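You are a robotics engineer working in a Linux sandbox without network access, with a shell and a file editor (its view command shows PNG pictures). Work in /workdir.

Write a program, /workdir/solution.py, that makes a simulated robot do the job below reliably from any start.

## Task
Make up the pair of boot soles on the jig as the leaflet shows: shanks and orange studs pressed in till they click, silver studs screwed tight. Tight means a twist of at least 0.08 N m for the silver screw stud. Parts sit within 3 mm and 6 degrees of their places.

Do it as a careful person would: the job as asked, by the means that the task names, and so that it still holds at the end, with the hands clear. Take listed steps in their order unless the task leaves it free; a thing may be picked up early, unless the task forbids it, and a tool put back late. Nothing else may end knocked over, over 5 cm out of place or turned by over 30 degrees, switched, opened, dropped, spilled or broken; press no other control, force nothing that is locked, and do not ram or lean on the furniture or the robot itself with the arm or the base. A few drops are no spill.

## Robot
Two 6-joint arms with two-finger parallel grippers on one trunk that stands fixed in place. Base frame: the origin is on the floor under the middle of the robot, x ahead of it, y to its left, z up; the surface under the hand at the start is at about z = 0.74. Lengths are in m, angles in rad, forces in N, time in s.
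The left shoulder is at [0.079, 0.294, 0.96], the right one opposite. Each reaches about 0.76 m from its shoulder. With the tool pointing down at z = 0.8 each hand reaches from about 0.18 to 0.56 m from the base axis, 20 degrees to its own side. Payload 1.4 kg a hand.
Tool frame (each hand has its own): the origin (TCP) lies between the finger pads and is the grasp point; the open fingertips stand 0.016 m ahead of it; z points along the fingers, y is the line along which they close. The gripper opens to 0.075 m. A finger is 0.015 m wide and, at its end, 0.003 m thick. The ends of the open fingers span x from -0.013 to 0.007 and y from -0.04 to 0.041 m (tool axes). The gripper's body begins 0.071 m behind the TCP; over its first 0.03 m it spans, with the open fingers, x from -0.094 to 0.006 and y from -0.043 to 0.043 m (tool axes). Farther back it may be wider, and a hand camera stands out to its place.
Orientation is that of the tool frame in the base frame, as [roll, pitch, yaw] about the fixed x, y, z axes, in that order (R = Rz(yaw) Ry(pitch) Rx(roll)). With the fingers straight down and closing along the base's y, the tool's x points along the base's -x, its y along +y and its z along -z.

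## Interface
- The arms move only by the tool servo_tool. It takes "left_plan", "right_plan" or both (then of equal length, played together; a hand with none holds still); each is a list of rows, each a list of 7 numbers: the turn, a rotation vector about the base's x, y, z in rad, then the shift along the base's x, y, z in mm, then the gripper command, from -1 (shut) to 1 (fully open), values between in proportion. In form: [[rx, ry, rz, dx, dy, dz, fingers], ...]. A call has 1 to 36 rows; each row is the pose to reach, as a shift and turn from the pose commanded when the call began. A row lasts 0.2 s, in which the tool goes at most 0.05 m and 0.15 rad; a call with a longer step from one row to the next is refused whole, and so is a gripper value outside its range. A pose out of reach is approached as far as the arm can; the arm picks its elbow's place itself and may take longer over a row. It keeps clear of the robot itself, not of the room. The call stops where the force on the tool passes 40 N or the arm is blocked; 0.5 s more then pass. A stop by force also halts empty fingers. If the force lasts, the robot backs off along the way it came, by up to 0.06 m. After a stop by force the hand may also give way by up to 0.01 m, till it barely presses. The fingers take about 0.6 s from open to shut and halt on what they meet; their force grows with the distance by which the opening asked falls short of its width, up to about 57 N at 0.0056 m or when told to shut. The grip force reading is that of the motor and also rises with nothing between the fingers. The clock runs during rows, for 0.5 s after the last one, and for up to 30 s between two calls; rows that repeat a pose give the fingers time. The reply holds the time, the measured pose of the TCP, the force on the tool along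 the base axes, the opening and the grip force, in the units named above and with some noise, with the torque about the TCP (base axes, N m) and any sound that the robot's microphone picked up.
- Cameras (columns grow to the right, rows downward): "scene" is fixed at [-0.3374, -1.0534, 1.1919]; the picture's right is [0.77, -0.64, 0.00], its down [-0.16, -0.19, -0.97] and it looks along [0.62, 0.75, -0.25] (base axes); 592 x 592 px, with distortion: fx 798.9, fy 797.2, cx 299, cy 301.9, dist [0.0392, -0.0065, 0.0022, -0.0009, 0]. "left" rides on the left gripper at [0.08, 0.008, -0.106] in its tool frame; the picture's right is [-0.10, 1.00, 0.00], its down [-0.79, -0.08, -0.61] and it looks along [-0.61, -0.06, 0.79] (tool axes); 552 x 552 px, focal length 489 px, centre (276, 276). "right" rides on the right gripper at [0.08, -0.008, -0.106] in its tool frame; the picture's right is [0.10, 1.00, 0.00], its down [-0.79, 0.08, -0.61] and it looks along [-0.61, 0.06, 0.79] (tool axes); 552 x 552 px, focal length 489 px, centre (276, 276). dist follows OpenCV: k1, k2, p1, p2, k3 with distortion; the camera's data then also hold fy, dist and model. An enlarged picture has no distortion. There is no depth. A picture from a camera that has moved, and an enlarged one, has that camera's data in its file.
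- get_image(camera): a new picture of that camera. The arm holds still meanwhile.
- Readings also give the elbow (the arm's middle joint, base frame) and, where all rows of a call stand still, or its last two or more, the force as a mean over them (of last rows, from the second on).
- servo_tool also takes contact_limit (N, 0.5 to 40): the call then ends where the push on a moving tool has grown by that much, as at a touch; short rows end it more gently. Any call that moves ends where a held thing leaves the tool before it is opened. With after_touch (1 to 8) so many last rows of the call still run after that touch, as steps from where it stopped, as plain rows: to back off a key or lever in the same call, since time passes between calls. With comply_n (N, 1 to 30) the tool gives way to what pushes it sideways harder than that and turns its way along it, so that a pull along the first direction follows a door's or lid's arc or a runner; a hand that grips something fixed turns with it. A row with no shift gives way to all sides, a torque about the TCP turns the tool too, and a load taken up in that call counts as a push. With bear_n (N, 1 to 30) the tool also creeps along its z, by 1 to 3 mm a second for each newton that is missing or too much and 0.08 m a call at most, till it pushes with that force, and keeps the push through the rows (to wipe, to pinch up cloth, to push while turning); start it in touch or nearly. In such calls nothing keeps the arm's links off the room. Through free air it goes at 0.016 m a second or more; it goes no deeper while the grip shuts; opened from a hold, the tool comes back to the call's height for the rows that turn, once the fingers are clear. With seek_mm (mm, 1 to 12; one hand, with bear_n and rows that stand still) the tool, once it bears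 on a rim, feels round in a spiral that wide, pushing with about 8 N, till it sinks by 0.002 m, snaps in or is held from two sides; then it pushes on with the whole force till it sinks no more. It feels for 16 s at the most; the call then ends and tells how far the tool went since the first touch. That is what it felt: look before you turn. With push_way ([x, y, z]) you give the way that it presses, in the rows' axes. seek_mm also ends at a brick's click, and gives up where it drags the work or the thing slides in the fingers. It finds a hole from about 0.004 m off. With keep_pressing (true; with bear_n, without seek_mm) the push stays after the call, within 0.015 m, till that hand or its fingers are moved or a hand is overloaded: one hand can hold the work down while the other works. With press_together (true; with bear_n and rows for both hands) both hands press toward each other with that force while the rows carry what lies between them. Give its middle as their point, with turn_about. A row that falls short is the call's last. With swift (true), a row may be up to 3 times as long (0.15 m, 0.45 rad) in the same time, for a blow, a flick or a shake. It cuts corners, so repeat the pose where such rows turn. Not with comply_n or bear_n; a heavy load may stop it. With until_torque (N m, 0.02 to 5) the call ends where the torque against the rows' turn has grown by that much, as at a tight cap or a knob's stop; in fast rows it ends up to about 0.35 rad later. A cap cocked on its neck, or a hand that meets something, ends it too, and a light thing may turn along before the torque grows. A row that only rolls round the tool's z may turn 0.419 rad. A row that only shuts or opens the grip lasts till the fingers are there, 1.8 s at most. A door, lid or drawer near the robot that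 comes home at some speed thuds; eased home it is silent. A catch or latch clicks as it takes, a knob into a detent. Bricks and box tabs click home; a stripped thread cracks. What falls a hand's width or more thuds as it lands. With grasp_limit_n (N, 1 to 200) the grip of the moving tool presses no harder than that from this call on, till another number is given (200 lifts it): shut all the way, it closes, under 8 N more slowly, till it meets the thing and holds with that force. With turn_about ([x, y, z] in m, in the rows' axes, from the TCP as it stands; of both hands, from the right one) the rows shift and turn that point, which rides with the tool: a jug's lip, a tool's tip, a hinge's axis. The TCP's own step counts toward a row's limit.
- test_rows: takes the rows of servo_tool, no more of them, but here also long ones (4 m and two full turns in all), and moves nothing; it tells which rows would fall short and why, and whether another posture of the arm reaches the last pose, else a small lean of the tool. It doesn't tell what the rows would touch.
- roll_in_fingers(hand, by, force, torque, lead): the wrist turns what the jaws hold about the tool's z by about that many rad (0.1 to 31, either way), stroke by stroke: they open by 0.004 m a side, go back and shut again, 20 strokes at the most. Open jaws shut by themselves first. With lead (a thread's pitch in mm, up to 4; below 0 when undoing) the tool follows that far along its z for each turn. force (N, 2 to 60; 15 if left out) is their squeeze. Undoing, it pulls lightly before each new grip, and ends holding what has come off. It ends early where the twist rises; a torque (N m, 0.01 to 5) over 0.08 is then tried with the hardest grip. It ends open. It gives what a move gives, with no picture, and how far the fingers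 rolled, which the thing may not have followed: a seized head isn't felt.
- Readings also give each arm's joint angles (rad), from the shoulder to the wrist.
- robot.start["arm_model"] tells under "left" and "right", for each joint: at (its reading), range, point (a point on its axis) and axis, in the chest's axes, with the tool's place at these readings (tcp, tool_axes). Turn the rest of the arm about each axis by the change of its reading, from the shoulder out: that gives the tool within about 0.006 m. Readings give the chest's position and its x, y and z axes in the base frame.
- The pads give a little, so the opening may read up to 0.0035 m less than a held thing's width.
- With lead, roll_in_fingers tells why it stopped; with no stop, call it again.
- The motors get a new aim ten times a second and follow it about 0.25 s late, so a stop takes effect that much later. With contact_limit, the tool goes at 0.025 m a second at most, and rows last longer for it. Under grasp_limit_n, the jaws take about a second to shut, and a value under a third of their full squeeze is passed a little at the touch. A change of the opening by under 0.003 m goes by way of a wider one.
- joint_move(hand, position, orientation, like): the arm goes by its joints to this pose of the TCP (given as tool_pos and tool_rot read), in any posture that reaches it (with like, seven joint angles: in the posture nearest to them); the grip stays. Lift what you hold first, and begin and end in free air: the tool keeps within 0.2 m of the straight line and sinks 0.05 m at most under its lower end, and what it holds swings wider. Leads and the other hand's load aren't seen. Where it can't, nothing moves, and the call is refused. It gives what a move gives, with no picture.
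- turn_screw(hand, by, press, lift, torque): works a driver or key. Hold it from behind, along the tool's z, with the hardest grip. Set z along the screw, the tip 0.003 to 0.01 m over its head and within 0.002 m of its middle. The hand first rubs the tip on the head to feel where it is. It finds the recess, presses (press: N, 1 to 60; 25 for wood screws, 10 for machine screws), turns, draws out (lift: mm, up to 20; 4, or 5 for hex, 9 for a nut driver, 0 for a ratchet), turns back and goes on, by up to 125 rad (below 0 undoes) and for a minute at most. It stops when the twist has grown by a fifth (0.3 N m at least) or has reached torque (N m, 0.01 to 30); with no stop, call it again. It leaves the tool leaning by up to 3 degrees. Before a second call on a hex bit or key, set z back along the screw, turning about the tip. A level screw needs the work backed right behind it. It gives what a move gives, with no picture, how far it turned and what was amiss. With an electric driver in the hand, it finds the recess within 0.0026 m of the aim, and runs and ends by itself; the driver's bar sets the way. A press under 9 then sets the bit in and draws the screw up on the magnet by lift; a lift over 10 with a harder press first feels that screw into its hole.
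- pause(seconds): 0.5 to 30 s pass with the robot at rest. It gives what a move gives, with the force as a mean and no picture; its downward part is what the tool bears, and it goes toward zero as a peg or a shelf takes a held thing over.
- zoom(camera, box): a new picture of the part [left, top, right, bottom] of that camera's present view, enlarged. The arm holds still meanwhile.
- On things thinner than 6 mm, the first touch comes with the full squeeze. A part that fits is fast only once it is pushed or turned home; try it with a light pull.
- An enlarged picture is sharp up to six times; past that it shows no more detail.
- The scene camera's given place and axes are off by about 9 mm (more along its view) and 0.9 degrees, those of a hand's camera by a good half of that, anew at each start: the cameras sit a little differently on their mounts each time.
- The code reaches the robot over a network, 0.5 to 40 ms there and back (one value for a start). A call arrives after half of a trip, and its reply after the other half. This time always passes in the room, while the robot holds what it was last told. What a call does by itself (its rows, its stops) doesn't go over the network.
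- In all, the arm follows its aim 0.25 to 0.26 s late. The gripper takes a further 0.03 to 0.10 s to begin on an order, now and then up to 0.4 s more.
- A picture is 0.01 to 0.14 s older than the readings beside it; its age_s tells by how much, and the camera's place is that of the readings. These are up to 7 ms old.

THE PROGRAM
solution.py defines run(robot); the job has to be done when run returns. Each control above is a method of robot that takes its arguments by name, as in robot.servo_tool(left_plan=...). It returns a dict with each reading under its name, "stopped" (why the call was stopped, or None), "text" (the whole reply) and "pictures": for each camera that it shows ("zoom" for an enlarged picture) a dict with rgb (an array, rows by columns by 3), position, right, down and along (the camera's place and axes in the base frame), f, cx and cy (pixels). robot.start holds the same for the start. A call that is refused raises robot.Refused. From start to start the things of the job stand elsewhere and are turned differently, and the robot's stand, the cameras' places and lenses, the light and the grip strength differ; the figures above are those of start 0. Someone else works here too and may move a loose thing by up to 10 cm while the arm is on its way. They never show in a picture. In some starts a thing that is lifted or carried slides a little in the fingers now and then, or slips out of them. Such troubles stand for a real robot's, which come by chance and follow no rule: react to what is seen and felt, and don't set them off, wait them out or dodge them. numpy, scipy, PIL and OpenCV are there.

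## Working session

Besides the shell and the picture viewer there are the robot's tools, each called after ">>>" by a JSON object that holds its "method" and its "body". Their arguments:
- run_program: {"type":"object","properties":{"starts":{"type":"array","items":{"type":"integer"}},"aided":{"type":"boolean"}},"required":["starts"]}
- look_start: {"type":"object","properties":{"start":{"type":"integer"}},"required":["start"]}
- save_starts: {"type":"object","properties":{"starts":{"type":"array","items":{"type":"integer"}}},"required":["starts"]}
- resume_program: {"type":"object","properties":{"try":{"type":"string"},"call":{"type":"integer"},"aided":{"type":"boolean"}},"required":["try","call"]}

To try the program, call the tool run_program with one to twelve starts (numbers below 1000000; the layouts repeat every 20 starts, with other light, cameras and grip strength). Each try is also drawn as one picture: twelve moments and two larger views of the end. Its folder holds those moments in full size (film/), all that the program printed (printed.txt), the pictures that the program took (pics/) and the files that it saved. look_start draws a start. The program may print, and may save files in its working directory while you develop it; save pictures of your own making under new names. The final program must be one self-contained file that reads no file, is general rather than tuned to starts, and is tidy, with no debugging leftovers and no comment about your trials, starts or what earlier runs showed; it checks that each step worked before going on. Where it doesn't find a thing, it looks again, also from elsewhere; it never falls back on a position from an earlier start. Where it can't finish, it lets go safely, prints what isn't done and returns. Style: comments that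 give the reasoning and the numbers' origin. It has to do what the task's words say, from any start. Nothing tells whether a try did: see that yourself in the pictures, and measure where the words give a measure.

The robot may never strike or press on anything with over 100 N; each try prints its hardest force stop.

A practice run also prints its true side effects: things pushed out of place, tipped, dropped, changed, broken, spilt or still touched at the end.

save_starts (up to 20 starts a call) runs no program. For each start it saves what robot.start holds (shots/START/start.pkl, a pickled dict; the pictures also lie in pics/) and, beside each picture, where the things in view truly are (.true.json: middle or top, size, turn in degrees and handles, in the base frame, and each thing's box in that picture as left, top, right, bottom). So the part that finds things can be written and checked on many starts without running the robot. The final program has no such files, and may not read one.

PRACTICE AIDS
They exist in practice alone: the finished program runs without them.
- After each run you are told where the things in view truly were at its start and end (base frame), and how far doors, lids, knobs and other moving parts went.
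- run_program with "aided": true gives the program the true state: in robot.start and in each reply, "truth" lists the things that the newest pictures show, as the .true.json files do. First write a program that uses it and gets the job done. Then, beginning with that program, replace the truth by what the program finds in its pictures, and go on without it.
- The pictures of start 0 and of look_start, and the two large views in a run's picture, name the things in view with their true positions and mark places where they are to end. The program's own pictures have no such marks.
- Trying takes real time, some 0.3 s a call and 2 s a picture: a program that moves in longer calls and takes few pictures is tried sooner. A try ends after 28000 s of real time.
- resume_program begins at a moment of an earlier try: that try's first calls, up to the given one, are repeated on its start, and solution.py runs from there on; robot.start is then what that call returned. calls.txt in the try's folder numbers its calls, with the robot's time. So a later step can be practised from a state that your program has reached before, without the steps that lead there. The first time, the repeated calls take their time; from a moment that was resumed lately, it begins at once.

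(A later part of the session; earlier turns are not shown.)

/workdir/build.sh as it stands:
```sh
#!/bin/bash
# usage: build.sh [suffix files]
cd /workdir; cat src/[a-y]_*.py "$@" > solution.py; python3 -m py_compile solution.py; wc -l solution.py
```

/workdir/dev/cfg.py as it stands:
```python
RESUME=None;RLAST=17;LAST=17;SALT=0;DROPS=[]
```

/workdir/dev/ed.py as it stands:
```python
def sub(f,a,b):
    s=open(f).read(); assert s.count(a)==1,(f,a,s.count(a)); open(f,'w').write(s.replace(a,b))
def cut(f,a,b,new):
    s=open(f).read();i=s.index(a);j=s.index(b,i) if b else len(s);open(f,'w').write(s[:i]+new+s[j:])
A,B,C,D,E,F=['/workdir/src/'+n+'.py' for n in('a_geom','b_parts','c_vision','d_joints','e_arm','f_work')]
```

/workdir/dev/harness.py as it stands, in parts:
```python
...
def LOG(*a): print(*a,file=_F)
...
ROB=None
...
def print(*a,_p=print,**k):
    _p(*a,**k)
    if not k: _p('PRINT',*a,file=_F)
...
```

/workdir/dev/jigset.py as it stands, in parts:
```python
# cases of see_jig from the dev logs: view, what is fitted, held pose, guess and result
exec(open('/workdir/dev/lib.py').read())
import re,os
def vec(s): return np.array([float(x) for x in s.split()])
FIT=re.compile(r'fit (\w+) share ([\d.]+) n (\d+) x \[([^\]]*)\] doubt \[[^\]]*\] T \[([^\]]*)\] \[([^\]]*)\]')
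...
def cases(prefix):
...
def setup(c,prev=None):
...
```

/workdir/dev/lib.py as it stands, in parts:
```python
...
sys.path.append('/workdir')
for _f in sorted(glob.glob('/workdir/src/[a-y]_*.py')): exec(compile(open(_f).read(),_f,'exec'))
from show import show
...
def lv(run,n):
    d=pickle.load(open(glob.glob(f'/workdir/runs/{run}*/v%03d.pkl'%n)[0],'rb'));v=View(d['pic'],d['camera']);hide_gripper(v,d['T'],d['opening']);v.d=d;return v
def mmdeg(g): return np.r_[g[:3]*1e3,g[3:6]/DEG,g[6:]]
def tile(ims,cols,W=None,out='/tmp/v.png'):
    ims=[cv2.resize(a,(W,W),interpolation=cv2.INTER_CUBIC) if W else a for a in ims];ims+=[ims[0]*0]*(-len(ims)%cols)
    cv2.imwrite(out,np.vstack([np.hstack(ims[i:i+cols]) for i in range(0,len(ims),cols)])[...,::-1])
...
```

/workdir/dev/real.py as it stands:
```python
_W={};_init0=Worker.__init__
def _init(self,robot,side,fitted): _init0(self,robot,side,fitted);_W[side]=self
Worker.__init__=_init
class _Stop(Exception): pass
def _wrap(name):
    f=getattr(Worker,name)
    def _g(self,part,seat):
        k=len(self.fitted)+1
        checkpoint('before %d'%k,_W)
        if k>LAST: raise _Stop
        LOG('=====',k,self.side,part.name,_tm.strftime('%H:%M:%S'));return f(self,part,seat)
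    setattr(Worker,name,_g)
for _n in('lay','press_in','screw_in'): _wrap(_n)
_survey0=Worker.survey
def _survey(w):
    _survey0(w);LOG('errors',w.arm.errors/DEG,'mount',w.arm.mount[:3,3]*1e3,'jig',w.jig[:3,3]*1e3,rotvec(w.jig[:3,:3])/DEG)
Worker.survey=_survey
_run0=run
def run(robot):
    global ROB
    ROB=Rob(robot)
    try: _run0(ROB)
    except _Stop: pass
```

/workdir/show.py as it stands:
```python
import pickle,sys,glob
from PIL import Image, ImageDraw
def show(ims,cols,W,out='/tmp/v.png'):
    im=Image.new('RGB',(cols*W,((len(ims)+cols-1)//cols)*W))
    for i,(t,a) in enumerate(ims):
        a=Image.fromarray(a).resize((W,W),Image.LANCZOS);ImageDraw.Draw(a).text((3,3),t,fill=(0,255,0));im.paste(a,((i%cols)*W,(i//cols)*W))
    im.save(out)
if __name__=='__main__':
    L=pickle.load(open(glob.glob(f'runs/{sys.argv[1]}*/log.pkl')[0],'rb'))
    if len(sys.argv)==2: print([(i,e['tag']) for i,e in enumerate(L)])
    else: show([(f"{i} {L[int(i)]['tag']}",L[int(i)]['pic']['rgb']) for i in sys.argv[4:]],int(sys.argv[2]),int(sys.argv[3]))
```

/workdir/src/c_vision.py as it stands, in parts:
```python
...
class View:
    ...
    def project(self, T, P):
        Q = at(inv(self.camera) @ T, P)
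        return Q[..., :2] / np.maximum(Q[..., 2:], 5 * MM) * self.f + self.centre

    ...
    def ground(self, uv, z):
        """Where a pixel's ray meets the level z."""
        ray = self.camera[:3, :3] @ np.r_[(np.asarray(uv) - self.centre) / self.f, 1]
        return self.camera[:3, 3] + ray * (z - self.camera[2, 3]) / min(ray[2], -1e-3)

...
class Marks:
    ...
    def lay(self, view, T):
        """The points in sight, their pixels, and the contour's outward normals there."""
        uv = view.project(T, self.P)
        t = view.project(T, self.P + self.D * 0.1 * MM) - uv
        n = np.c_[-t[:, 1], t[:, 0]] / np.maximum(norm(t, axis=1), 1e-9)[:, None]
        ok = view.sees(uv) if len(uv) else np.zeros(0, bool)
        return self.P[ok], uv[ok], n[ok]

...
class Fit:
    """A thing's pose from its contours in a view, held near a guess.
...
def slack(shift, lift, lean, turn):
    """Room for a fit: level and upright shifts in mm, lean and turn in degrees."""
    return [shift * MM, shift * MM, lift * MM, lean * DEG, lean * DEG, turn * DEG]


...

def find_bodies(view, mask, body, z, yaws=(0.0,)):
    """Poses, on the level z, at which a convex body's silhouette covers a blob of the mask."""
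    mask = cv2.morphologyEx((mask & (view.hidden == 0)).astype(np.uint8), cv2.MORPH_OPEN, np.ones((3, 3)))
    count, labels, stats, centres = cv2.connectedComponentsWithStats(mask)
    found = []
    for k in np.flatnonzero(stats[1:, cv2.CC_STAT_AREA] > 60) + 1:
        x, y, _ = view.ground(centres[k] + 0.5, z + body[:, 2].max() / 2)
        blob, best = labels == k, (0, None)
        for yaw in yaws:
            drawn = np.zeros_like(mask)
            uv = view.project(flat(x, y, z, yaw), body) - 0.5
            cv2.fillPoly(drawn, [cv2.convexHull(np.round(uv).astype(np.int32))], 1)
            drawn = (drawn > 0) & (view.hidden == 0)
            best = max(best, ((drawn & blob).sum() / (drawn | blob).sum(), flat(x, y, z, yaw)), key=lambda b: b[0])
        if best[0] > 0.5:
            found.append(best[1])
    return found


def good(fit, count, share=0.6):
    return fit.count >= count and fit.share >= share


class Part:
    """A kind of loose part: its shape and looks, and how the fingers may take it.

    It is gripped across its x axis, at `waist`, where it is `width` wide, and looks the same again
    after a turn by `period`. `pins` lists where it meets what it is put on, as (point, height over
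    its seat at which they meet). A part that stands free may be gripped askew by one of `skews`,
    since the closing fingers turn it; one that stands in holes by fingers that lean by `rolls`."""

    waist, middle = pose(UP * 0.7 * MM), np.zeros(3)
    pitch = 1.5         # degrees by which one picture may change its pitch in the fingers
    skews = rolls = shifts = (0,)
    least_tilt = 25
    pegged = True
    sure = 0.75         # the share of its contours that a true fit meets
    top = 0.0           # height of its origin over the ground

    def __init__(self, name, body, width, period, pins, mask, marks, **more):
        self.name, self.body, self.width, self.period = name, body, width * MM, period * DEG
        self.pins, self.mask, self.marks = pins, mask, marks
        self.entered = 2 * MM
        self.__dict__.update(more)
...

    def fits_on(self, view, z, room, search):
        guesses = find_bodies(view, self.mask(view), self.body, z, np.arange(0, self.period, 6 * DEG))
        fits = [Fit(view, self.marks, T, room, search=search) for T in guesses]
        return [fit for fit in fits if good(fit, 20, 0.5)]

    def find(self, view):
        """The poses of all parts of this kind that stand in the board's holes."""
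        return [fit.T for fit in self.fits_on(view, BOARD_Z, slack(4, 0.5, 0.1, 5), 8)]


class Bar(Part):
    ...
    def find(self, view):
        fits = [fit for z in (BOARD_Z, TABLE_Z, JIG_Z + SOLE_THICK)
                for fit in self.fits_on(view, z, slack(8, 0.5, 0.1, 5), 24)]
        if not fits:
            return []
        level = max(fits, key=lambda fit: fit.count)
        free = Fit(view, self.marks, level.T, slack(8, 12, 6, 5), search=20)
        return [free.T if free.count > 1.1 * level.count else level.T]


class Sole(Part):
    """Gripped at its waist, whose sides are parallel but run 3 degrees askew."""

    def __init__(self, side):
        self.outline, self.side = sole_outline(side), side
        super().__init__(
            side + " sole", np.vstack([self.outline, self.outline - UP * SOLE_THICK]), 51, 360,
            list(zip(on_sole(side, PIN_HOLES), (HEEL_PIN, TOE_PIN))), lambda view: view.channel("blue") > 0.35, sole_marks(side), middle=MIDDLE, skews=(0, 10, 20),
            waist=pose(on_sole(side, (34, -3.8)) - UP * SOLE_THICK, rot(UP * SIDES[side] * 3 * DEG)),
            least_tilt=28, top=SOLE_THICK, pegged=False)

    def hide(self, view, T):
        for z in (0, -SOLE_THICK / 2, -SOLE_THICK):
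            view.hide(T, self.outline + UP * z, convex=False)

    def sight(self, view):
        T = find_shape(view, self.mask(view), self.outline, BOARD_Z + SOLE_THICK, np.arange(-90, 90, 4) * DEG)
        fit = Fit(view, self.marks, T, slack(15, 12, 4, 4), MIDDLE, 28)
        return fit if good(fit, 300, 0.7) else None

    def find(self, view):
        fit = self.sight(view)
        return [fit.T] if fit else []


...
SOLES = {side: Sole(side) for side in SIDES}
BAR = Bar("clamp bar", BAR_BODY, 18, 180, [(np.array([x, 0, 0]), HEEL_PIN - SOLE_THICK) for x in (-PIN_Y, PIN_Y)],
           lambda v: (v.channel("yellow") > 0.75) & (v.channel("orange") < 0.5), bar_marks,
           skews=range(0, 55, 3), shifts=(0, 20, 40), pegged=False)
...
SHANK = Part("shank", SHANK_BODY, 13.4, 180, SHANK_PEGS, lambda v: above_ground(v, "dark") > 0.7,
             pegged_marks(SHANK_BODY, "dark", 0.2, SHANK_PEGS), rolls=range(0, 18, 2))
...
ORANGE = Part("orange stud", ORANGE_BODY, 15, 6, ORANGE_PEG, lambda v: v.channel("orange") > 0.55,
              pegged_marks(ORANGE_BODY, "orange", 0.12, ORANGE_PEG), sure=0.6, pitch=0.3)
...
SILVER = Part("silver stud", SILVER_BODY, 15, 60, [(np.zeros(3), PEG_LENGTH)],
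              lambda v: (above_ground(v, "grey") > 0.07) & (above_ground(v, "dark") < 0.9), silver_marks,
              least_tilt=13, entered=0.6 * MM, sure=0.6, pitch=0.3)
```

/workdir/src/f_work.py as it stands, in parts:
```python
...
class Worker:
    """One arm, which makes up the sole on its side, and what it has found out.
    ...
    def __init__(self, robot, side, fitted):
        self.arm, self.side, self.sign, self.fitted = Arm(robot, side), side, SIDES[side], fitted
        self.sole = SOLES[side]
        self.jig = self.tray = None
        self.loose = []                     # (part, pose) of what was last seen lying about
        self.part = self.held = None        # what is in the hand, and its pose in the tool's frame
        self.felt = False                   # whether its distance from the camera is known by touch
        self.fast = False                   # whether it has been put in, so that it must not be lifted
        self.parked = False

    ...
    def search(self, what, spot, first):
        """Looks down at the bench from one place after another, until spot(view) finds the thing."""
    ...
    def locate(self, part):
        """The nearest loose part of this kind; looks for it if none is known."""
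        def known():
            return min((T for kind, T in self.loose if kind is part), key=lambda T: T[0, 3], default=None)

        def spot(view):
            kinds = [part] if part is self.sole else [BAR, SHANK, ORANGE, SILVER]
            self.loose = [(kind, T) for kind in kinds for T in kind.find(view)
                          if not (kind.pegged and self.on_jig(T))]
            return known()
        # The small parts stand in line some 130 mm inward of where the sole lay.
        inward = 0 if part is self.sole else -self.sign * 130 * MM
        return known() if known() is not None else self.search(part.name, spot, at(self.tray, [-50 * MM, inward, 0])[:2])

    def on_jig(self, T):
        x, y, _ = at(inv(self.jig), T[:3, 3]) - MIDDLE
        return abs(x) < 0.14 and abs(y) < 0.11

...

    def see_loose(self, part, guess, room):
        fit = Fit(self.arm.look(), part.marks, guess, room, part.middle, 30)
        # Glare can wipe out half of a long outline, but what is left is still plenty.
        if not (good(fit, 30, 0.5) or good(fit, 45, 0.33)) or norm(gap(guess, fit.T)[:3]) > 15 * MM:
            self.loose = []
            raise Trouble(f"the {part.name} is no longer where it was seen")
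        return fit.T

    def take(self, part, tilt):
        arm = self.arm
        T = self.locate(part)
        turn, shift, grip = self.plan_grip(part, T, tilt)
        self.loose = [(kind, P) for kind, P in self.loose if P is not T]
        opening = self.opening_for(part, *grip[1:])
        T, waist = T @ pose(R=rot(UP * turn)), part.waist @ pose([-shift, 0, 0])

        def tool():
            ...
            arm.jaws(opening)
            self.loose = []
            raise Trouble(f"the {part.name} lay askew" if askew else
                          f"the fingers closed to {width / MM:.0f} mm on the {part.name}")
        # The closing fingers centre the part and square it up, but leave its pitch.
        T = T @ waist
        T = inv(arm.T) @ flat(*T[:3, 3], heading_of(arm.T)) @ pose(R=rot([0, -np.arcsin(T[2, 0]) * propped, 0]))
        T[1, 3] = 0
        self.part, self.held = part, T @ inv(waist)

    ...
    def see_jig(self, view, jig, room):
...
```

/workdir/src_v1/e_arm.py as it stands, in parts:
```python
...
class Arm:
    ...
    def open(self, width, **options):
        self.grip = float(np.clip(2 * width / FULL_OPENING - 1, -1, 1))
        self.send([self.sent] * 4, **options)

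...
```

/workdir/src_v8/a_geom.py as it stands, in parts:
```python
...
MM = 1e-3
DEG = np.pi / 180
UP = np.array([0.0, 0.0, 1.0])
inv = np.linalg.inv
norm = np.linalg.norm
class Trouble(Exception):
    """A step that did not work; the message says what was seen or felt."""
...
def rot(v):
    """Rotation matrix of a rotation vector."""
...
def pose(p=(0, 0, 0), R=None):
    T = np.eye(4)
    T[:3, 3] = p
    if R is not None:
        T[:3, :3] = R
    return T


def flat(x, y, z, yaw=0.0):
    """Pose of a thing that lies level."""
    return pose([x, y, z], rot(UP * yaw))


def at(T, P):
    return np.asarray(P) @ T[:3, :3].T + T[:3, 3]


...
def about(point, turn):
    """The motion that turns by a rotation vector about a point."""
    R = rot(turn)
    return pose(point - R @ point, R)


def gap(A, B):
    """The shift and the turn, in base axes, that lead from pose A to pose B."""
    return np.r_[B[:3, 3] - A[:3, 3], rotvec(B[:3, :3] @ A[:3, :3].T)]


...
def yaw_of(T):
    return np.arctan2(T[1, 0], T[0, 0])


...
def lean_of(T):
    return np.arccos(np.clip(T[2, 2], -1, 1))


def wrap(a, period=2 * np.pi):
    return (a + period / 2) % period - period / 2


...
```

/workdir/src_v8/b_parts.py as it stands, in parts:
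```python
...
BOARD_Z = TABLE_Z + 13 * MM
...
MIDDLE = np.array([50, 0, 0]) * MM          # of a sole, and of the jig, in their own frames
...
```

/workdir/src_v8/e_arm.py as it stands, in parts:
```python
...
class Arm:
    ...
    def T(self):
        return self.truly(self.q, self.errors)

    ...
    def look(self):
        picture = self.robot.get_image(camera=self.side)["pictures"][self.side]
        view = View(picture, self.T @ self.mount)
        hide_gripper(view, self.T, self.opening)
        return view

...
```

```bash
cd /workdir && cat > /tmp/t4.py <<'E'
import sys
src=open('/workdir/dev/jigset.py').read()
lib=open('/workdir/dev/lib.py').read().replace('/workdir/src/','/workdir/%s/'%sys.argv[1])
exec(lib);exec(src.replace("exec(open('/workdir/dev/lib.py').read())",''))
import collections
rng=np.random.default_rng(1)
C=cases('032');R=collections.defaultdict(list)
for i,c in enumerate(C):
    if c['k']<3 or (i%7 and not (c['k'] in(13,15) and i%2==0)): continue
    if c['run'].endswith('66') and c['n']>=157: continue
    for ang in (0,1.5,3):
        s=setup(c,C[i-1])
        if not s: continue
        v,W=s
        ax=rng.normal(size=3);ax/=norm(ax);wr=at(v.d['T'],[-0.044,0,-0.185])
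        g=about(wr,ax*ang*DEG)@W.ref
        try: T=W.see_jig(v,g,slack(3,2,1,1) if i%4<2 else slack(1.5,.3,.2,.5))
        except Trouble: R[ang].append('trouble');continue
        a,b=(T@W.seat)[:3,3],(W.ref@W.seat)[:3,3];s=b-v.camera[:3,3];s/=norm(s);d=(a-b)/MM
        e=norm(np.cross(d,s));R[ang].append('ok' if e<0.7 and abs(d@s)<2.5 else 'meh' if e<1.5 and abs(d@s)<5 else 'WRONG')
        if R[ang][-1]=='WRONG': print(ang,c['run'],c['n'],c['k'],'%.1f %.1f'%(e,d@s),i%4<2)
for a in R: print(a,collections.Counter(R[a]))
E
(python3 /tmp/t4.py src_v8 > /tmp/o1.txt &  python3 /tmp/t4.py src > /tmp/o2.txt; wait); tail -25 /tmp/o1.txt; echo; tail -25 /tmp/o2.txt
```

```text
3 032_start62 140 15 0.3 -5.2 True
0 032_start66 156 15 3.4 -12.6 False
3 032_start71 142 15 0.2 -5.5 False
3 032_start73 138 15 3.5 -16.3 False
0 Counter({'ok': 185, 'WRONG': 1})
1.5 Counter({'ok': 185, 'meh': 1})
3 Counter({'ok': 164, 'meh': 10, 'trouble': 9, 'WRONG': 3})

0 Counter({'ok': 186})
1.5 Counter({'ok': 186})
3 Counter({'ok': 180, 'meh': 5, 'trouble': 1})
```

```bash
cd /workdir && cat > /tmp/t5.py <<'E'
exec(open('/workdir/dev/jigset.py').read())
import collections
R=collections.defaultdict(list)
for d in sorted(glob.glob('/workdir/runs/032*')):
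    k=0;run=os.path.basename(d)
    for l in open(d+'/dev.txt'):
        if l.startswith('====='): k=int(l.split()[1])
        if k>2: break
        m=re.match(r'#\d+ pic (\d+) (\w+) (.*\])',l)
        if m: n,side=int(m[1]),m[2]
        m=FIT.search(l)
        if not m or m[1] not in('sight','see_loose','measure'): continue
        T=pose(vec(m[5])*MM,rot(vec(m[6])*DEG));x=vec(m[4]);v=lv(run,n);S=SOLES[side]
        if m[1]=='sight':
            f=S.sight(v)
            if f is None: print(run,n,'none',m[2]);continue
        elif m[1]=='see_loose': f=Fit(v,S.marks,T@inv(pose(x[:3]*MM)@about(MIDDLE,x[3:6]*DEG)),slack(2,1.2,.3,2),MIDDLE,30)
        else:
            p=S.waist[:3,3];f=Fit(v,S.marks,T@inv(pose(x[:3]*MM)@about(p,x[3:6]*DEG)),np.r_[np.array([1,.5,1])*1.2*MM,np.array([1.2,1,1.2])*1.5*DEG],p,4)
        R[m[1]].append(np.r_[f.share,float(m[2]),f.count,int(m[3]),mmdeg(gap(T,f.T))])
np.set_printoptions(precision=2)
for k in R: a=np.array(R[k]);print(k,len(a),'min',a[:,:4].min(0),'\n  mean',a.mean(0),'\n  sd',a.std(0),'\n  max',abs(a[:,4:]).max(0))
E
python3 /tmp/t5.py
```

```text
sight 24 min [  0.87   0.91 399.   336.  ] 
  mean [  0.95   0.99 559.38 506.71   0.16  -0.06  -0.18  -0.02  -0.04  -0.  ] 
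  sd [ 0.02  0.02 51.85 55.02  0.08  0.05  0.09  0.04  0.04  0.03] 
  max [0.43 0.17 0.42 0.12 0.12 0.05]
see_loose 48 min [  0.9    0.95 412.   393.  ] 
  mean [  0.95   0.98 455.06 436.02   0.     0.01  -0.01   0.    -0.     0.  ] 
  sd [ 0.02  0.01 26.22 26.44  0.03  0.03  0.03  0.03  0.03  0.03] 
  max [0.06 0.05 0.07 0.06 0.04 0.05]
measure 145 min [  0.88   0.88 297.   296.  ] 
  mean [  0.95   0.96 345.83 345.77   0.    -0.    -0.    -0.     0.     0.  ] 
  sd [ 0.02  0.02 24.74 24.78  0.04  0.03  0.03  0.03  0.03  0.03] 
  max [0.33 0.05 0.19 0.06 0.05 0.05]
```

```bash
cd /workdir && cat > /tmp/e2.py <<'E'
exec(open('/workdir/dev/ed.py').read())
cut(C,'def find_bodies','def good(','''def find_bodies(view, mask, body, z, yaws=(0.0,)):
    """Poses, on the level z, at which a convex body's silhouette covers a blob of the mask."""
    mask = cv2.morphologyEx((mask & (view.hidden == 0)).astype(np.uint8), cv2.MORPH_OPEN, np.ones((3, 3)))
    _, labels, stats, _ = cv2.connectedComponentsWithStats(mask)

    def silhouette(T):
        hull = cv2.convexHull(np.round(view.project(T, body) - 0.5).astype(np.int32))
        return (cv2.fillPoly(np.zeros_like(mask), [hull], 1) > 0) & (view.hidden == 0)

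    def middle(pixels):
        return view.ground(np.argwhere(pixels).mean(0)[::-1] + 0.5, z + body[:, 2].max() / 2)

    def overlap(T, blob):
        drawn = silhouette(T)
        return (drawn & blob).sum() / (drawn | blob).sum()

    found = []
    for k in np.flatnonzero(stats[1:, cv2.CC_STAT_AREA] > 60) + 1:
        blob = labels == k
        centre = middle(blob)
        T = max((flat(*centre[:2], z, yaw) for yaw in yaws), key=lambda T: overlap(T, blob))
        # Perspective, and what the gripper hides, shift the middles of blob and silhouette alike.
        for _ in range(5):
            if overlap(T, blob) > 0.3:
                T = pose(centre - middle(silhouette(T))) @ T
        if overlap(T, blob) > 0.5:
            found.append(T)
    return found


''')
E
python3 /tmp/e2.py && cat > /tmp/t6.py <<'E'
import sys
exec(open('/workdir/dev/lib.py').read().replace('/workdir/src/','/workdir/%s/'%sys.argv[1]))
import re,os,time
out={}
for d in sorted(glob.glob('/workdir/runs/03[012]*')):
    run=os.path.basename(d)
    if not os.path.exists(d+'/dev.txt'): continue
    k=0
    for l in open(d+'/dev.txt'):
        if l.startswith('====='): k=int(l.split()[1])
        m=re.match(r"#\d+ pic (\d+) (\w+) \['search', 'locate'\]",l)
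        if not m or k in(1,) or not os.path.exists(d+'/v%03d.pkl'%int(m[1])): continue
        v=lv(run,int(m[1]));t=time.time()
        out[run,int(m[1])]=[[T for T in p.find(v)] for p in(BAR,SHANK,ORANGE,SILVER)],time.time()-t
pickle.dump(out,open('/tmp/%s.pkl'%sys.argv[1],'wb'))
E
(python3 /tmp/t6.py src_v8 & python3 /tmp/t6.py src; wait); cat > /tmp/t7.py <<'E'
exec(open('/workdir/dev/lib.py').read())
a,b=[pickle.load(open('/tmp/%s.pkl'%s,'rb')) for s in('src_v8','src')]
print(len(a),np.mean([x[1] for x in a.values()]),np.mean([x[1] for x in b.values()]))
for key in a:
    for nm,p,q in zip('BSOV',a[key][0],b[key][0]):
        if len(p)!=len(q): print(key,nm,[T[:3,3]*1e3 for T in p if min([norm(T[:3,3]-U[:3,3]) for U in q]+[1])>5e-3],[T[:3,3]*1e3 for T in q if min([norm(T[:3,3]-U[:3,3]) for U in p]+[1])>5e-3])
        else:
            for T,U in zip(p,q):
                if norm(T[:3,3]-U[:3,3])>1.5e-3: print(key,nm,T[:3,3]*1e3,U[:3,3]*1e3,lean_of(T)/DEG,lean_of(U)/DEG)
E
python3 /tmp/t7.py
```

```text
251 0.222767500288458 0.2750399825107529
('030_start49', 32) V [] [array([ 618.665, -100.641,  752.514])]
('030_start50', 60) V [643.127  -3.737 752.501] [646.851  -5.225 752.404] 0.0003521379028053871 0.00042803020236547765
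('030_start52', 28) V [] [array([ 588.397, -101.901,  752.465])]
('030_start52', 51) B [] [array([498.806,  -5.948, 739.531])]
('030_start52', 71) B [] [array([491.033,   3.5  , 752.5  ])]
('030_start52', 82) B [] [array([485.568,   8.445, 760.472])]
('030_start55', 54) B [] [array([518.378,   4.209, 739.534])]
('030_start57', 52) V [] [array([660.644, -19.134, 752.443])]
('030_start61', 57) V [] [array([638.032,   6.753, 752.359])]
('030_start68', 36) V [array([ 469.391, -316.466,  752.531])] []
('030_start68', 155) V [] [array([660.538, 128.655, 752.461])]
('031_start40', 32) V [] [array([ 590.168, -100.416,  752.455])]
('031_start41', 41) S [ 589.95  -315.018  752.497] [ 589.817 -301.827  752.488] 0.00039517086378387713 0.0006084501616547505
('031_start41', 43) B [] [array([507.807,   5.362, 739.465])]
('031_start41', 53) S [ 590.225 -314.99   752.498] [ 590.111 -301.368  752.492] 0.00037798074173387786 0.0007991672499526398
('031_start41', 55) B [] [array([507.73 ,   5.219, 739.465])]
('031_start41', 65) S [ 589.93  -315.105  752.498] [ 589.77  -302.071  752.49 ] 0.0004245899693520007 0.0007619483760791718
('031_start41', 67) B [] [array([507.61 ,   5.215, 739.463])]
('031_start41', 77) S [ 590.133 -314.795  752.499] [ 589.777 -301.239  752.509] 0.001854487945534666 0.001391328090949631
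('031_start41', 79) B [] [array([508.192,   4.999, 739.465])]
('031_start41', 89) S [ 589.941 -315.293  752.498] [ 589.83  -301.599  752.493] 0.00038275635258720834 0.0007328979168192661
('031_start41', 91) B [] [array([507.519,   5.116, 739.463])]
('031_start41', 94) S [ 588.93  -296.107  752.488] [ 588.973 -301.296  752.481] 0.0003756002473005276 0.0005849421269639358
('031_start42', 34) B [] [array([ 570.288, -174.474,  739.479])]
('031_start42', 41) B [] [array([ 570.031, -175.53 ,  739.479])]
('031_start42', 48) B [] [array([ 570.402, -175.571,  739.476])]
('031_start42', 48) V [] [array([ 605.497, -108.957,  752.483])]
('031_start42', 55) B [] [array([ 519.351, -134.891,  752.238])]
('031_start42', 55) V [] [array([ 608.443, -108.39 ,  752.49 ])]
('031_start42', 61) S [ 556.6   -336.955  752.514] [ 555.255 -334.856  752.461] 0.0016928626355913572 0.0007853622411729534
('031_start44', 39) B [] [array([545.435, -90.681, 739.466])]
('031_start44', 41) S [ 588.527 -316.577  752.502] [ 588.339 -305.687  752.507] 0.0019837042547163706 0.0017484521365823925
('031_start44', 44) B [ 532.449 -103.466  739.55 ] [534.058 -98.483 760.48 ] 0.003146271497476114 0.0025561046198073483
('031_start44', 46) S [ 588.222 -303.132  752.515] [ 588.25  -304.919  752.483] 0.00015470745984175245 0.0004053087502491456
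('031_start46', 35) V [] [array([611.719, -97.538, 752.471])]
('031_start46', 42) S [ 601.722 -317.306  752.502] [ 601.504 -303.791  752.482] 0.0028601900103860938 0.0029929548759895295
('031_start46', 45) B [] [array([507.726,   9.754, 739.454])]
('031_start46', 49) B [505.384 -15.778 739.477] [507.204   0.248 739.516] 0.00029030689418582965 0.00291956908480209
('031_start46', 54) S [ 601.748 -318.021  752.502] [ 601.528 -303.753  752.474] 0.002684572950286514 0.0027792101318767156
('031_start46', 57) B [] [array([508.043,   9.646, 739.456])]
('031_start46', 61) B [505.338 -16.341 739.471] [507.174  -0.373 739.509] 0.0021912920209816284 0.001976030100914292
('031_start46', 66) S [ 601.783 -317.6    752.502] [ 601.03  -303.76   752.508] 0.0012938634686465503 0.001185394838997817
('031_start46', 69) B [] [array([507.545,   9.827, 739.457])]
('031_start46', 73) B [505.403 -16.231 739.475] [507.267  -0.088 739.498] 0.0016678257849344308 0.001884016136127437
('031_start46', 75) V [606.642 -98.979 752.562] [604.545 -98.77  752.44 ] 0.0027498876211751407 0.0017055906029376916
('031_start46', 78) S [ 602.016 -316.593  752.501] [ 601.562 -304.334  752.489] 0.0008642766266139481 0.0009235968459812895
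('031_start46', 81) B [] [array([507.936,   9.95 , 739.456])]
('031_start46', 85) B [505.065 -16.38  739.467] [506.919  -0.236 739.519] 0.002421659680200109 0.002798658422390176
('031_start46', 90) S [ 601.451 -316.617  752.502] [ 600.988 -304.366  752.489] 0.0008458790137679292 0.0008782430497835684
('031_start47', 22) V [] [array([618.299, 133.717, 752.524])]
('031_start50', 22) V [] [array([610.52 , 544.255, 752.48 ])]
('031_start50', 25) S [597.823 252.118 752.496] [598.285 241.897 752.503] 0.0009512414014394636 0.0010403209983572065
('031_start50', 27) V [] [array([453.653, 263.704, 752.429])]
('031_start50', 28) V [] [array([454.012, 212.318, 752.439])]
('032_start60', 29) V [ 957.216 -590.161  752.469] [ 588.44  -100.432  752.496] 0.0006744914473627918 0.0010987420010171926
('032_start60', 51) O [] [array([517.653, 217.967, 752.525])]
('032_start60', 51) V [] [array([671.332, 142.482, 752.466]), array([663.575,   3.362, 752.406])]
('032_start60', 88) V [] [array([675.153, 138.53 , 752.53 ])]
('032_start60', 90) B [514.776  31.327 752.495] [509.477  37.654 760.476] 0.0036306491168224915 0.0038200428140899106
('032_start60', 90) S [] [array([566.949, -39.271, 752.545])]
('032_start64', 50) V [614.753  -4.718 752.446] [616.109 -13.149 752.456] 0.0014224204610266144 0.001988577386064392
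('032_start65', 30) V [] [array([ 574.172, -105.543,  752.527])]
('032_start70', 44) V [] [array([659.289, 129.258, 752.518])]
('032_start72', 29) V [] [array([ 589.55 , -101.353,  752.483])]
('032_start72', 33) B [ 674.88  -336.38   739.516] [ 672.991 -321.598  752.453] 0.0007167753922563319 0.004412288823384026
('032_start72', 33) V [] [array([ 588.696, -101.399,  752.521])]
('032_start72', 35) B [ 674.786 -336.324  739.516] [ 672.762 -321.678  752.452] 0.0005863398906924136 0.00455152416319097
('032_start72', 37) B [ 662.161 -333.532  752.504] [ 673.293 -321.559  752.453] 0.0006941332014450241 0.0044314270504313405
('032_start72', 40) B [ 660.866 -333.499  752.505] [ 671.956 -321.552  752.455] 0.0008537907215616671 0.004032347262748868
('032_start72', 43) B [ 674.814 -336.496  739.518] [ 664.739 -320.075  760.441] 0.0005446821598561874 0.004611652878561587
('032_start72', 45) B [ 661.539 -333.782  752.501] [ 672.526 -321.899  752.453] 0.0007460442958738486 0.004511821099045497
('032_start72', 48) B [ 661.757 -333.816  752.502] [ 672.82  -321.91   752.453] 0.0009358496420120192 0.004369473393351657
```

```bash
cd /workdir && cat > /tmp/t8.py <<'E'
exec(open('/workdir/dev/lib.py').read())
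import re,os,time,collections
R=collections.defaultdict(list)
for d in sorted(glob.glob('/workdir/runs/03[02]*')):
    run=os.path.basename(d)
    if not os.path.exists(d+'/dev.txt'): continue
    k=0
    for l in open(d+'/dev.txt'):
        if l.startswith('====='): k=int(l.split()[1])
        m=re.match(r"#\d+ pic (\d+) (\w+) \['search', 'locate'\]",l)
        if not m or k in(1,) or not os.path.exists(d+'/v%03d.pkl'%int(m[1])): continue
        v=lv(run,int(m[1]))
        for p in(BAR,SHANK,ORANGE,SILVER):
            for T in find_bodies(v,p.mask(v),p.body,BOARD_Z,np.arange(0,p.period,6*DEG)):
                f=Fit(v,p.marks,T,slack(8,.5,.1,5) if p is BAR else slack(4,.5,.1,5),search=24 if p is BAR else 8)
                x,y,_=f.T[:3,3];true=0.42<x<0.7 and (0.165<y<0.3 or -0.36<y<-0.25)
                R[p.name,true].append((f.share,f.count))
                if true and f.share<0.68 or not true and f.share>0.55 and p is SILVER: print(run,m[1],p.name,true,f.T[:3,3]*1e3,'%.2f'%f.share,f.count)
for k in sorted(R): a=np.array(R[k]);print(k,len(a),np.percentile(a[:,0],[0,2,10,50,90,100]),np.percentile(a[:,1],[0,2,10,50,90,100]))
v=lv('030_start68',36);A=v.rgb.copy();A[SILVER.mask(v)&(v.hidden==0)]=(0,0,255);tile([v.rgb,A],2,700)
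E
python3 /tmp/t8.py
```

```text
030_start50 60 silver stud False [655.74  132.948 752.551] 0.55 38
030_start50 60 silver stud False [646.851  -5.225 752.404] 0.57 32
030_start52 28 silver stud True [ 464.736 -322.736  752.499] 0.58 73
030_start52 28 silver stud False [ 588.397 -101.901  752.465] 0.64 23
030_start52 32 silver stud True [ 464.73  -325.243  752.492] 0.56 71
030_start56 33 silver stud False [ 591.701 -100.25   752.439] 0.56 14
030_start57 52 silver stud False [660.644 -19.134 752.443] 0.69 27
030_start59 30 silver stud False [ 620.395 -100.826  752.504] 0.88 14
030_start68 28 silver stud True [ 469.859 -317.366  752.499] 0.67 85
030_start68 36 silver stud True [ 469.669 -316.653  752.523] 0.49 61
030_start68 55 silver stud True [465.106 253.39  752.504] 0.53 64
030_start68 155 silver stud False [660.538 128.655 752.461] 0.58 38
032_start60 51 silver stud False [671.332 142.482 752.466] 0.60 29
032_start60 51 silver stud False [663.575   3.362 752.406] 0.69 27
032_start60 88 silver stud False [675.153 138.53  752.53 ] 0.70 28
032_start64 50 silver stud False [616.109 -13.149 752.456] 0.74 26
032_start69 33 silver stud True [ 476.12  -336.752  752.49 ] 0.58 74
032_start69 37 silver stud True [ 473.239 -288.26   752.556] 0.56 72
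032_start70 44 silver stud False [659.289 129.258 752.518] 0.68 28
032_start71 54 silver stud True [456.747 181.432 752.46 ] 0.68 84
032_start72 29 silver stud False [ 589.55  -101.353  752.483] 0.63 24
032_start72 33 silver stud False [ 588.696 -101.399  752.521] 0.56 24
032_start72 35 silver stud False [ 586.539 -101.705  752.52 ] 0.59 26
032_start72 40 silver stud True [ 463.942 -324.446  752.519] 0.66 81
('clamp bar', np.False_) 3 [0.915 0.915 0.917 0.925 0.939 0.942] [74.   74.04 74.2  75.   93.4  98.  ]
('clamp bar', np.True_) 50 [0.967 0.986 1.    1.    1.    1.   ] [111.  111.  114.  201.5 207.  209. ]
('orange stud', np.False_) 3 [0.609 0.611 0.623 0.679 0.722 0.733] [11.   11.12 11.6  14.   18.   19.  ]
('orange stud', np.True_) 298 [0.861 0.998 1.    1.    1.    1.   ] [31. 32. 33. 35. 37. 39.]
('shank', np.False_) 26 [0.111 0.111 0.154 0.438 0.992 1.   ] [ 1.   1.   1.5  4.  60.  76. ]
('shank', np.True_) 73 [0.986 1.    1.    1.    1.    1.   ] [68.   68.44 70.   71.   74.   78.  ]
('silver stud', np.False_) 48 [0.    0.    0.35  0.491 0.686 0.875] [ 0.   0.  11.1 25.  32.  44. ]
('silver stud', np.True_) 160 [0.488 0.565 0.727 0.818 0.875 0.898] [ 61.    72.18  89.    99.   107.   115.  ]
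```

View /tmp/v.png

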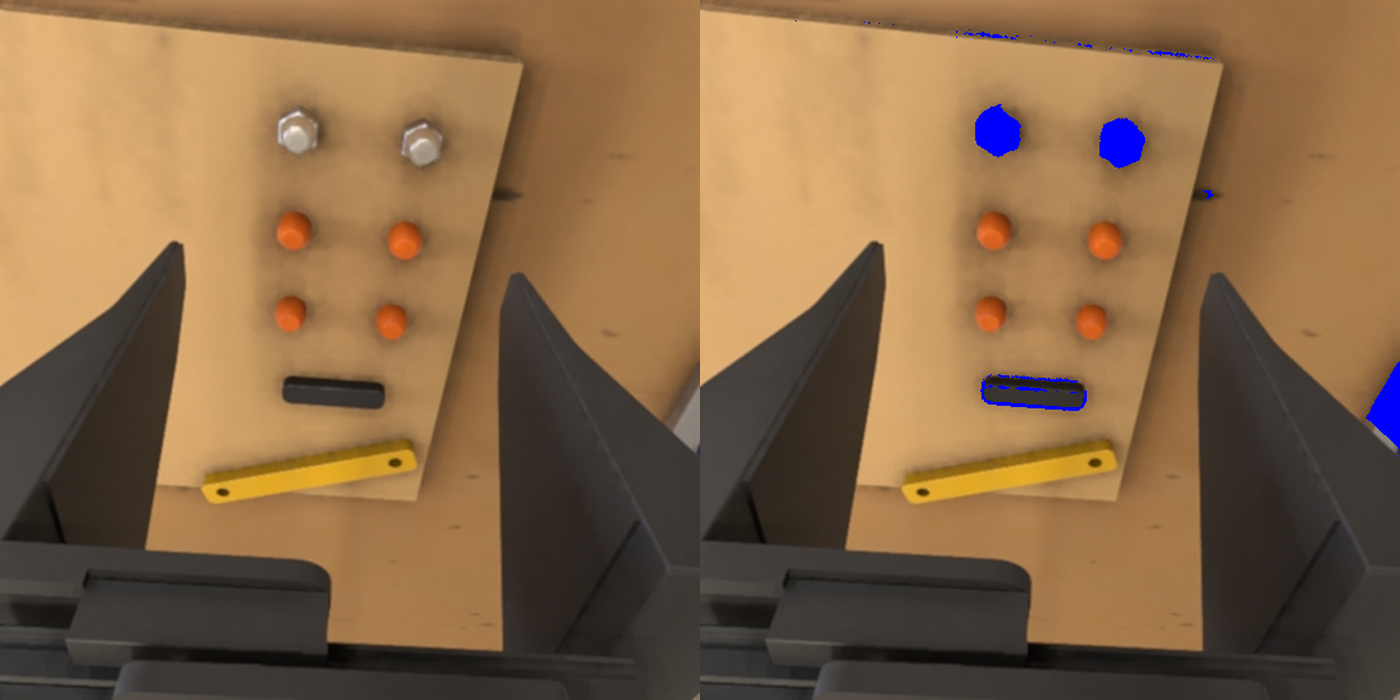

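```bash
cd /workdir && cat > /tmp/e3.py <<'E'
exec(open('/workdir/dev/ed.py').read())
cut(C,'    def fits_on','    def find(self, view):\n        """The poses of all','''    def fits_on(self, view, z, room, search):
        found = []
        for T in find_bodies(view, self.mask(view), self.body, z, np.arange(0, self.period, 6 * DEG)):
            fits = [Fit(view, self.marks, T @ pose(R=rot(UP * turn * DEG)), room, search=search) for turn in self.turns]
            found.append(max(fits, key=lambda fit: fit.count))
        return [fit for fit in found if good(fit, 25)]

''')
cut(C,'''        level = max(fits, key=lambda fit: fit.count)''','class Sole(Part)','''        # One picture tells height poorly, so a less likely lie must fit clearly better.
        best = fits[0]
        for fit in fits[1:] + [Fit(view, self.marks, best.T, slack(8, 12, 6, 5), search=20)]:
            best = fit if fit.count > 1.1 * best.count else best
        return [best.T]


''')
sub(C,'''    skews = rolls = shifts = (0,)
''','''    skews = rolls = shifts = (0,)
    turns = (0,)        # degrees by which the turn that its blob suggests may be wrong
''')
sub(C,'least_tilt=13, entered=0.6 * MM, sure=0.6, pitch=0.3)','least_tilt=13, entered=0.6 * MM, sure=0.6, pitch=0.3, turns=(0, 20, 40))')
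sub(F,'return abs(x) < 0.14 and abs(y) < 0.11','return max(abs(x), abs(y)) < 0.14       # the plate, and 10 mm or more round it')
cut(F,'''        # The small parts stand in line some''','    def on_jig','''        if known() is not None:
            return known()
        # The small parts stand in line some 130 mm inward of where the sole lay. After a mistake
        # the look comes from a little to the side, so that the fingers hide something else.
        first = at(self.tray, [-50 * MM, 0 if part is self.sole else -self.sign * 130 * MM, 0])[:2]
        aside = [(0, 0), (0.05, 0), (0, 0.05), (0, -0.05)][self.mistakes % 4]
        return self.search(part.name, spot, first + aside)

''')
sub(F,'''            self.loose = []
            raise Trouble(f"the {part.name} is no longer where it was seen")''','''            self.loose, self.mistakes = [], self.mistakes + 1
            raise Trouble(f"the {part.name} is no longer where it was seen")''')
sub(F,'''        self.part = self.held = None        #''','''        self.mistakes = 0                   # how often the part now wanted was not where it seemed
        self.part = self.held = None        #''')
sub(F,'''        self.part, self.held = part, T @ inv(waist)''','''        self.part, self.held, self.mistakes = part, T @ inv(waist), 0''')
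E
python3 /tmp/e3.py && cp /tmp/src.pkl /tmp/src_v8.pkl && python3 /tmp/t6.py src && python3 /tmp/t7.py | cut -c1-200
```

```text
251 0.2750399825107529 0.33829085760382543
('030_start49', 28) V [] [array([ 620.507, -101.023,  752.496])]
('030_start49', 32) V [ 618.665 -100.641  752.514] [ 615.368 -100.271  752.482] 0.0017582122448316147 0.0028613082163935887
('030_start50', 29) V [] [array([575.318, -98.772, 752.485])]
('030_start50', 60) V [array([655.74 , 132.948, 752.551]), array([646.851,  -5.225, 752.404])] []
('030_start51', 56) V [array([614.305,  -7.53 , 752.343])] []
('030_start52', 28) V [array([ 588.397, -101.901,  752.465])] []
('030_start52', 32) V [] [array([ 581.587, -102.099,  752.478])]
('030_start52', 82) B [485.568   8.445 760.472] [490.157   3.354 752.512] 0.002643618520046496 0.0025049369588907473
('030_start53', 30) B [ 646.197 -332.788  760.455] [ 655.589 -331.429  752.472] 0.0035469004504003966 0.0031940736742239553
('030_start53', 30) V [] [array([ 584.323, -101.588,  752.469])]
('030_start53', 34) V [] [array([ 578.57 , -101.241,  752.467])]
('030_start61', 57) V [array([638.032,   6.753, 752.359])] []
('030_start68', 36) V [] [array([ 469.835, -317.237,  752.567])]
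('030_start68', 55) V [] [array([642.01 ,  -5.388, 752.359])]
('030_start68', 155) V [660.538 128.655 752.461] [634.305  -4.4   752.323] 0.0005207641328630597 0.0008113707031081285
('031_start40', 24) V [] [array([636.887, 553.922, 752.513])]
('031_start40', 32) V [array([ 590.168, -100.416,  752.455])] []
('031_start41', 32) V [] [array([582.641, -96.619, 752.449])]
('031_start41', 43) O [array([ 493.294, -325.959,  752.49 ])] []
('031_start41', 55) O [array([ 493.144, -326.067,  752.499])] []
('031_start41', 67) O [array([ 493.123, -326.215,  752.493])] []
('031_start41', 79) O [array([ 493.6  , -326.529,  752.492])] []
('031_start41', 91) O [array([ 493.213, -326.216,  752.492])] []
('031_start42', 31) B [ 616.561 -368.495  760.445] [ 624.694 -367.868  752.463] 0.004363624996172836 0.0038064191777866857
('031_start42', 34) O [array([ 546.616, -270.611,  752.511])] []
('031_start42', 35) S [array([ 557.041, -337.408,  752.487])] []
('031_start42', 37) B [ 570.51  -175.075  739.434] [ 559.676 -183.339  752.433] 0.010492286582135356 0.007450245120144863
('031_start42', 37) O [array([ 547.015, -270.27 ,  752.518])] []
('031_start42', 41) O [array([ 546.304, -271.143,  752.507])] []
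('031_start42', 41) V [] [array([ 605.823, -109.018,  752.517])]
('031_start42', 42) S [array([ 556.817, -337.901,  752.492])] []
('031_start42', 43) S [array([ 557.509, -336.943,  752.476])] []
('031_start42', 44) B [ 570.386 -174.735  739.478] [ 559.608 -183.005  752.426] 0.008161531364309544 0.008102653456921979
('031_start42', 48) O [array([ 546.484, -271.342,  752.508])] []
('031_start42', 49) S [array([ 556.993, -337.559,  752.505])] []
('031_start42', 50) S [array([ 557.547, -336.696,  752.481])] []
('031_start42', 51) B [ 570.462 -174.747  739.478] [ 559.659 -183.013  752.431] 0.008717322693373608 0.007502742124122573
('031_start42', 55) O [array([ 546.477, -271.128,  752.506])] []
('031_start42', 55) V [array([ 608.443, -108.39 ,  752.49 ])] []
('031_start42', 56) B [ 530.162 -124.832  739.53 ] [ 517.519 -134.527  752.495] 0.0018758609714821888 0.0016725268834310192
('031_start42', 60) O [array([ 546.918, -270.412,  752.508])] []
('031_start42', 61) B [ 529.712 -124.421  739.506] [ 517.745 -134.105  752.506] 0.0032293731702053726 0.0015484048358276046
('031_start42', 61) S [array([ 555.255, -334.856,  752.461])] []
('031_start42', 73) O [array([ 546.304, -270.377,  752.507])] []
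('031_start42', 74) S [array([ 556.683, -337.407,  752.485])] []
('031_start42', 76) S [array([ 557.198, -336.896,  752.482])] []
('031_start42', 76) O [array([ 546.516, -270.361,  752.507])] []
('031_start42', 78) O [array([ 546.101, -271.069,  752.506])] []
('031_start42', 79) S [array([ 556.747, -337.289,  752.488])] []
('031_start42', 81) O [array([ 546.829, -270.343,  752.507])] []
('031_start42', 82) S [array([ 556.825, -336.887,  752.492])] []
('031_start42', 84) O [array([ 546.807, -270.135,  752.508])] []
('031_start42', 85) S [array([ 556.623, -337.494,  752.483])] []
('031_start42', 87) S [array([ 556.979, -336.805,  752.491])] []
('031_start42', 87) O [array([ 546.568, -270.424,  752.507])] []
('031_start44', 40) V [] [array([ 665.88 , -100.112,  752.512])]
('031_start44', 44) B [534.058 -98.483 760.48 ] [538.718 -96.437 752.499] 0.0025561046198073483 0.0015485095767268347
('031_start44', 46) B [543.826 -92.491 756.902] [546.863 -89.954 752.83 ] 10.39488310362691 10.610274435834658
('031_start44', 46) O [array([ 537.88, -279.68,  752.5 ])] []
('031_start46', 44) O [array([ 548.391, -281.903,  752.537])] []
('031_start46', 45) O [array([ 505.688, -331.873,  752.514])] []
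('031_start46', 47) O [array([ 551.32 , -331.841,  752.529])] []
('031_start46', 56) O [array([ 547.475, -281.922,  752.511])] []
('031_start46', 57) O [array([ 505.867, -332.216,  752.518])] []
('031_start46', 59) O [array([ 551.185, -331.56 ,  752.507])] []
('031_start46', 63) V [] [array([607.057, -98.63 , 752.435])]
('031_start46', 68) O [array([ 550.065, -331.575,  752.542]), array([ 548.105, -281.758,  752.513])] []
('031_start46', 69) O [array([ 505.933, -332.202,  752.52 ])] []
('031_start46', 71) O [array([ 551.504, -331.362,  752.517])] []
('031_start46', 75) V [array([604.545, -98.77 , 752.44 ])] []
('031_start46', 80) O [array([ 547.815, -281.742,  752.509])] []
('031_start46', 81) O [array([ 505.99 , -332.112,  752.523])] []
('031_start46', 83) O [array([ 550.98 , -331.704,  752.519])] []
('031_start46', 92) O [array([ 548.643, -281.414,  752.512])] []
('031_start46', 93) O [array([ 505.868, -331.981,  752.52 ])] []
('031_start47', 22) V [618.299 133.717 752.524] [616.327 133.868 752.496] 0.002488583519166168 0.002472660846485904
('031_start50', 25) O [array([546.53 , 265.128, 752.499])] []
('031_start50', 28) O [array([543.05 , 266.399, 752.501]), array([545.307, 216.506, 752.495])] []
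('032_start60', 29) V [ 588.44  -100.432  752.496] [ 586.385 -100.193  752.479] 0.0010987420010171926 0.002372965669301014
('032_start60', 88) V [675.153 138.53  752.53 ] [676.758 138.308 752.568] 0.0008540984453506252 0.0021970174011892818
('032_start60', 90) B [509.477  37.654 760.476] [514.758  33.107 752.493] 0.0038200428140899106 0.003618108980207485
('032_start60', 90) S [array([566.949, -39.271, 752.545])] []
('032_start63', 27) V [] [array([601.891, -99.327, 752.497])]
('032_start64', 50) V [616.109 -13.149 752.456] [610.002  -5.446 752.282] 0.001988577386064392 0.0016494975342341118
('032_start65', 30) V [ 574.172 -105.543  752.527] [ 570.908 -105.387  752.489] 0.0003574478127819021 0.0016798731457554124
('032_start70', 44) V [659.289 129.258 752.518] [656.949 132.829 752.462] 0.0002526593052965246 0.0011054535755812482
('032_start72', 29) V [array([ 589.55 , -101.353,  752.483])] []
('032_start72', 33) V [ 588.696 -101.399  752.521] [ 585.337 -100.919  752.485] 0.0016524889827996213 0.0005982979877415814
('032_start72', 35) V [array([ 586.539, -101.705,  752.52 ])] []
('032_start72', 37) V [] [array([ 584.342, -100.66 ,  752.511])]
('032_start72', 40) V [] [array([ 580.591, -101.157,  752.476])]
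('032_start72', 43) B [ 664.739 -320.075  760.441] [ 672.836 -321.741  752.454] 0.004611652878561587 0.00424212701558844
('032_start72', 43) V [] [array([ 579.271, -101.363,  752.468])]
('032_start72', 45) V [] [array([ 577.977, -101.612,  752.447])]
('032_start72', 48) V [array([ 586.627, -102.633,  752.535])] []
```

```bash
cd /workdir && cat > /tmp/t9.py <<'E'
exec(open('/workdir/dev/jigset.py').read())
import time
for d in sorted(glob.glob('/workdir/runs/03[012]*')):
    run=os.path.basename(d);k=0;prev=''
    if not os.path.exists(d+'/dev.txt'): continue
    L=open(d+'/dev.txt').read().split('\n')
    for i,l in enumerate(L):
        if l.startswith('====='): k=int(l.split()[1])
        m=re.match(r"#\d+ pic (\d+) (\w+) \['see_loose'",l)
        if not m or k!=3 or ' go<take' not in L[i-1] or not os.path.exists(d+'/v%03d.pkl'%int(m[1])): continue
        f=FIT.search(L[i+1]);T=pose(vec(f[5])*MM,rot(vec(f[6])*DEG))
        v=lv(run,int(m[1]));t=time.time();F=BAR.find(v)
        e=[np.r_[(U[:3,3]-T[:3,3])*1e3,wrap(yaw_of(U)-yaw_of(T),np.pi)/DEG] for U in F]
        if not e or abs(e[0]).max()>1.5: print(run,m[1],f[2],f[3],T[:3,3]*1e3,e,'%.1fs'%(time.time()-t))
        else: print('.',end='')
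E
python3 /tmp/t9.py
```

```text
...............032_start71 39 0.91 251 [ 687.5 -307.6  752.3] [array([-6.506, 16.243, -0.055,  0.565])] 0.1s
.032_start72 34 0.13 33 [ 666.1 -328.2  740.3] [] 0.2s
032_start72 36 0.14 33 [ 666.1 -328.9  740.7] [array([11.443, 10.977, 10.644, -1.53 ])] 0.2s
032_start72 38 0.52 126 [ 663.2 -333.9  751.6] [array([14.99 , 16.241, -0.707,  0.017])] 0.2s
032_start72 41 0.55 137 [ 662.7 -334.   751.7] [array([15.331, 16.593, -0.831, -0.043])] 0.1s
032_start72 44 0.10 24 [ 666.6 -328.4  740.2] [array([10.921, 10.689, 11.093, -2.11 ])] 0.2s
032_start72 46 0.56 140 [ 663.  -334.3  751.5] [array([12.752, 13.883,  0.919,  0.05 ])] 0.1s
032_start72 49 0.55 140 [ 662.9 -334.4  751.5] [array([15.057, 16.295, -0.668,  0.004])] 0.1s
..
```

```bash
cd /workdir && cat > /tmp/e4.py <<'E'
exec(open('/workdir/dev/ed.py').read())
cut(F,'    def see_loose','    def take(','''    def see_loose(self, part, guess, room):
        view = self.arm.look()
        fit = Fit(view, part.marks, guess, room, part.middle, 30)
        # Glare can wipe out half of a long outline, but what is left is still plenty.
        if (good(fit, 30, 0.5) or good(fit, 45, 0.33)) and norm(gap(guess, fit.T)[:3]) < 15 * MM:
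            return fit.T
        # The bar may only lie higher or lower than it seemed, which shows best from close by.
        near = [(BAR, T) for T in BAR.find(view)] if part is BAR else []
        self.loose, self.mistakes = self.loose + near if near else [], self.mistakes + 1
        raise Trouble(f"the {part.name} is no longer where it was seen")

''')
E
python3 /tmp/e4.py; cat dev/drop.py; cat > dev/shift.py <<'E'

# test hook: force an off-centre grip of the bar
_plan0=Worker.plan_grip
def _plan(self,part,T,tilt):
    if part is BAR:
        BAR.shifts=(SHIFTS[int(abs(ROB.start['right_tool_pos'][0]*1e4+ROB.start['left_tool_pos'][1]*1e4))%len(SHIFTS)],)
    out=_plan0(self,part,T,tilt);LOG('   PLAN',part.name,'turn %.0f shift %.0f'%(out[0]/DEG,out[1]/MM),np.array(out[2])/DEG);return out
Worker.plan_grip=_plan
E
echo 'RESUME=None;RLAST=17;LAST=3;SALT=0;SHIFTS=[20,40]' > dev/cfg.py && ./build.sh dev/harness.py dev/cfg.py dev/real.py dev/shift.py
```

```text
# lets go of one part in mid-carry, to exercise the recovery
_enter0=Worker.enter;_drop={}
def _enter(self,seat):
    if not _drop:
        rng=np.random.default_rng(int(abs(ROB.start['left_tool_pos'][0]*1e4+ROB.start['right_tool_pos'][1]*1e5))+SALT)
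        _drop.update(step=int(rng.choice(DROPS)),f=rng.uniform(0.25,0.9));LOG('DROPPLAN',_drop)
    if len(self.fitted)+1==_drop['step'] and 'done' not in _drop:
        _drop['done']=1;arm=self.arm
        def send(poses,**k):
            del arm.send
            n=int(len(poses)*_drop['f'])
            arm.send(poses[:n]);g=arm.grip;arm.set_jaws(self.part.width+8*MM);arm.send([poses[n-1]]*3);arm.grip=g;arm.send([poses[n-1]]*3)
            print('TEST: let go at',arm.T[:3,3]*1e3)
            return 'the held thing left the tool'
        arm.send=send
    return _enter0(self,seat)
Worker.enter=_enter
1616 solution.py
```

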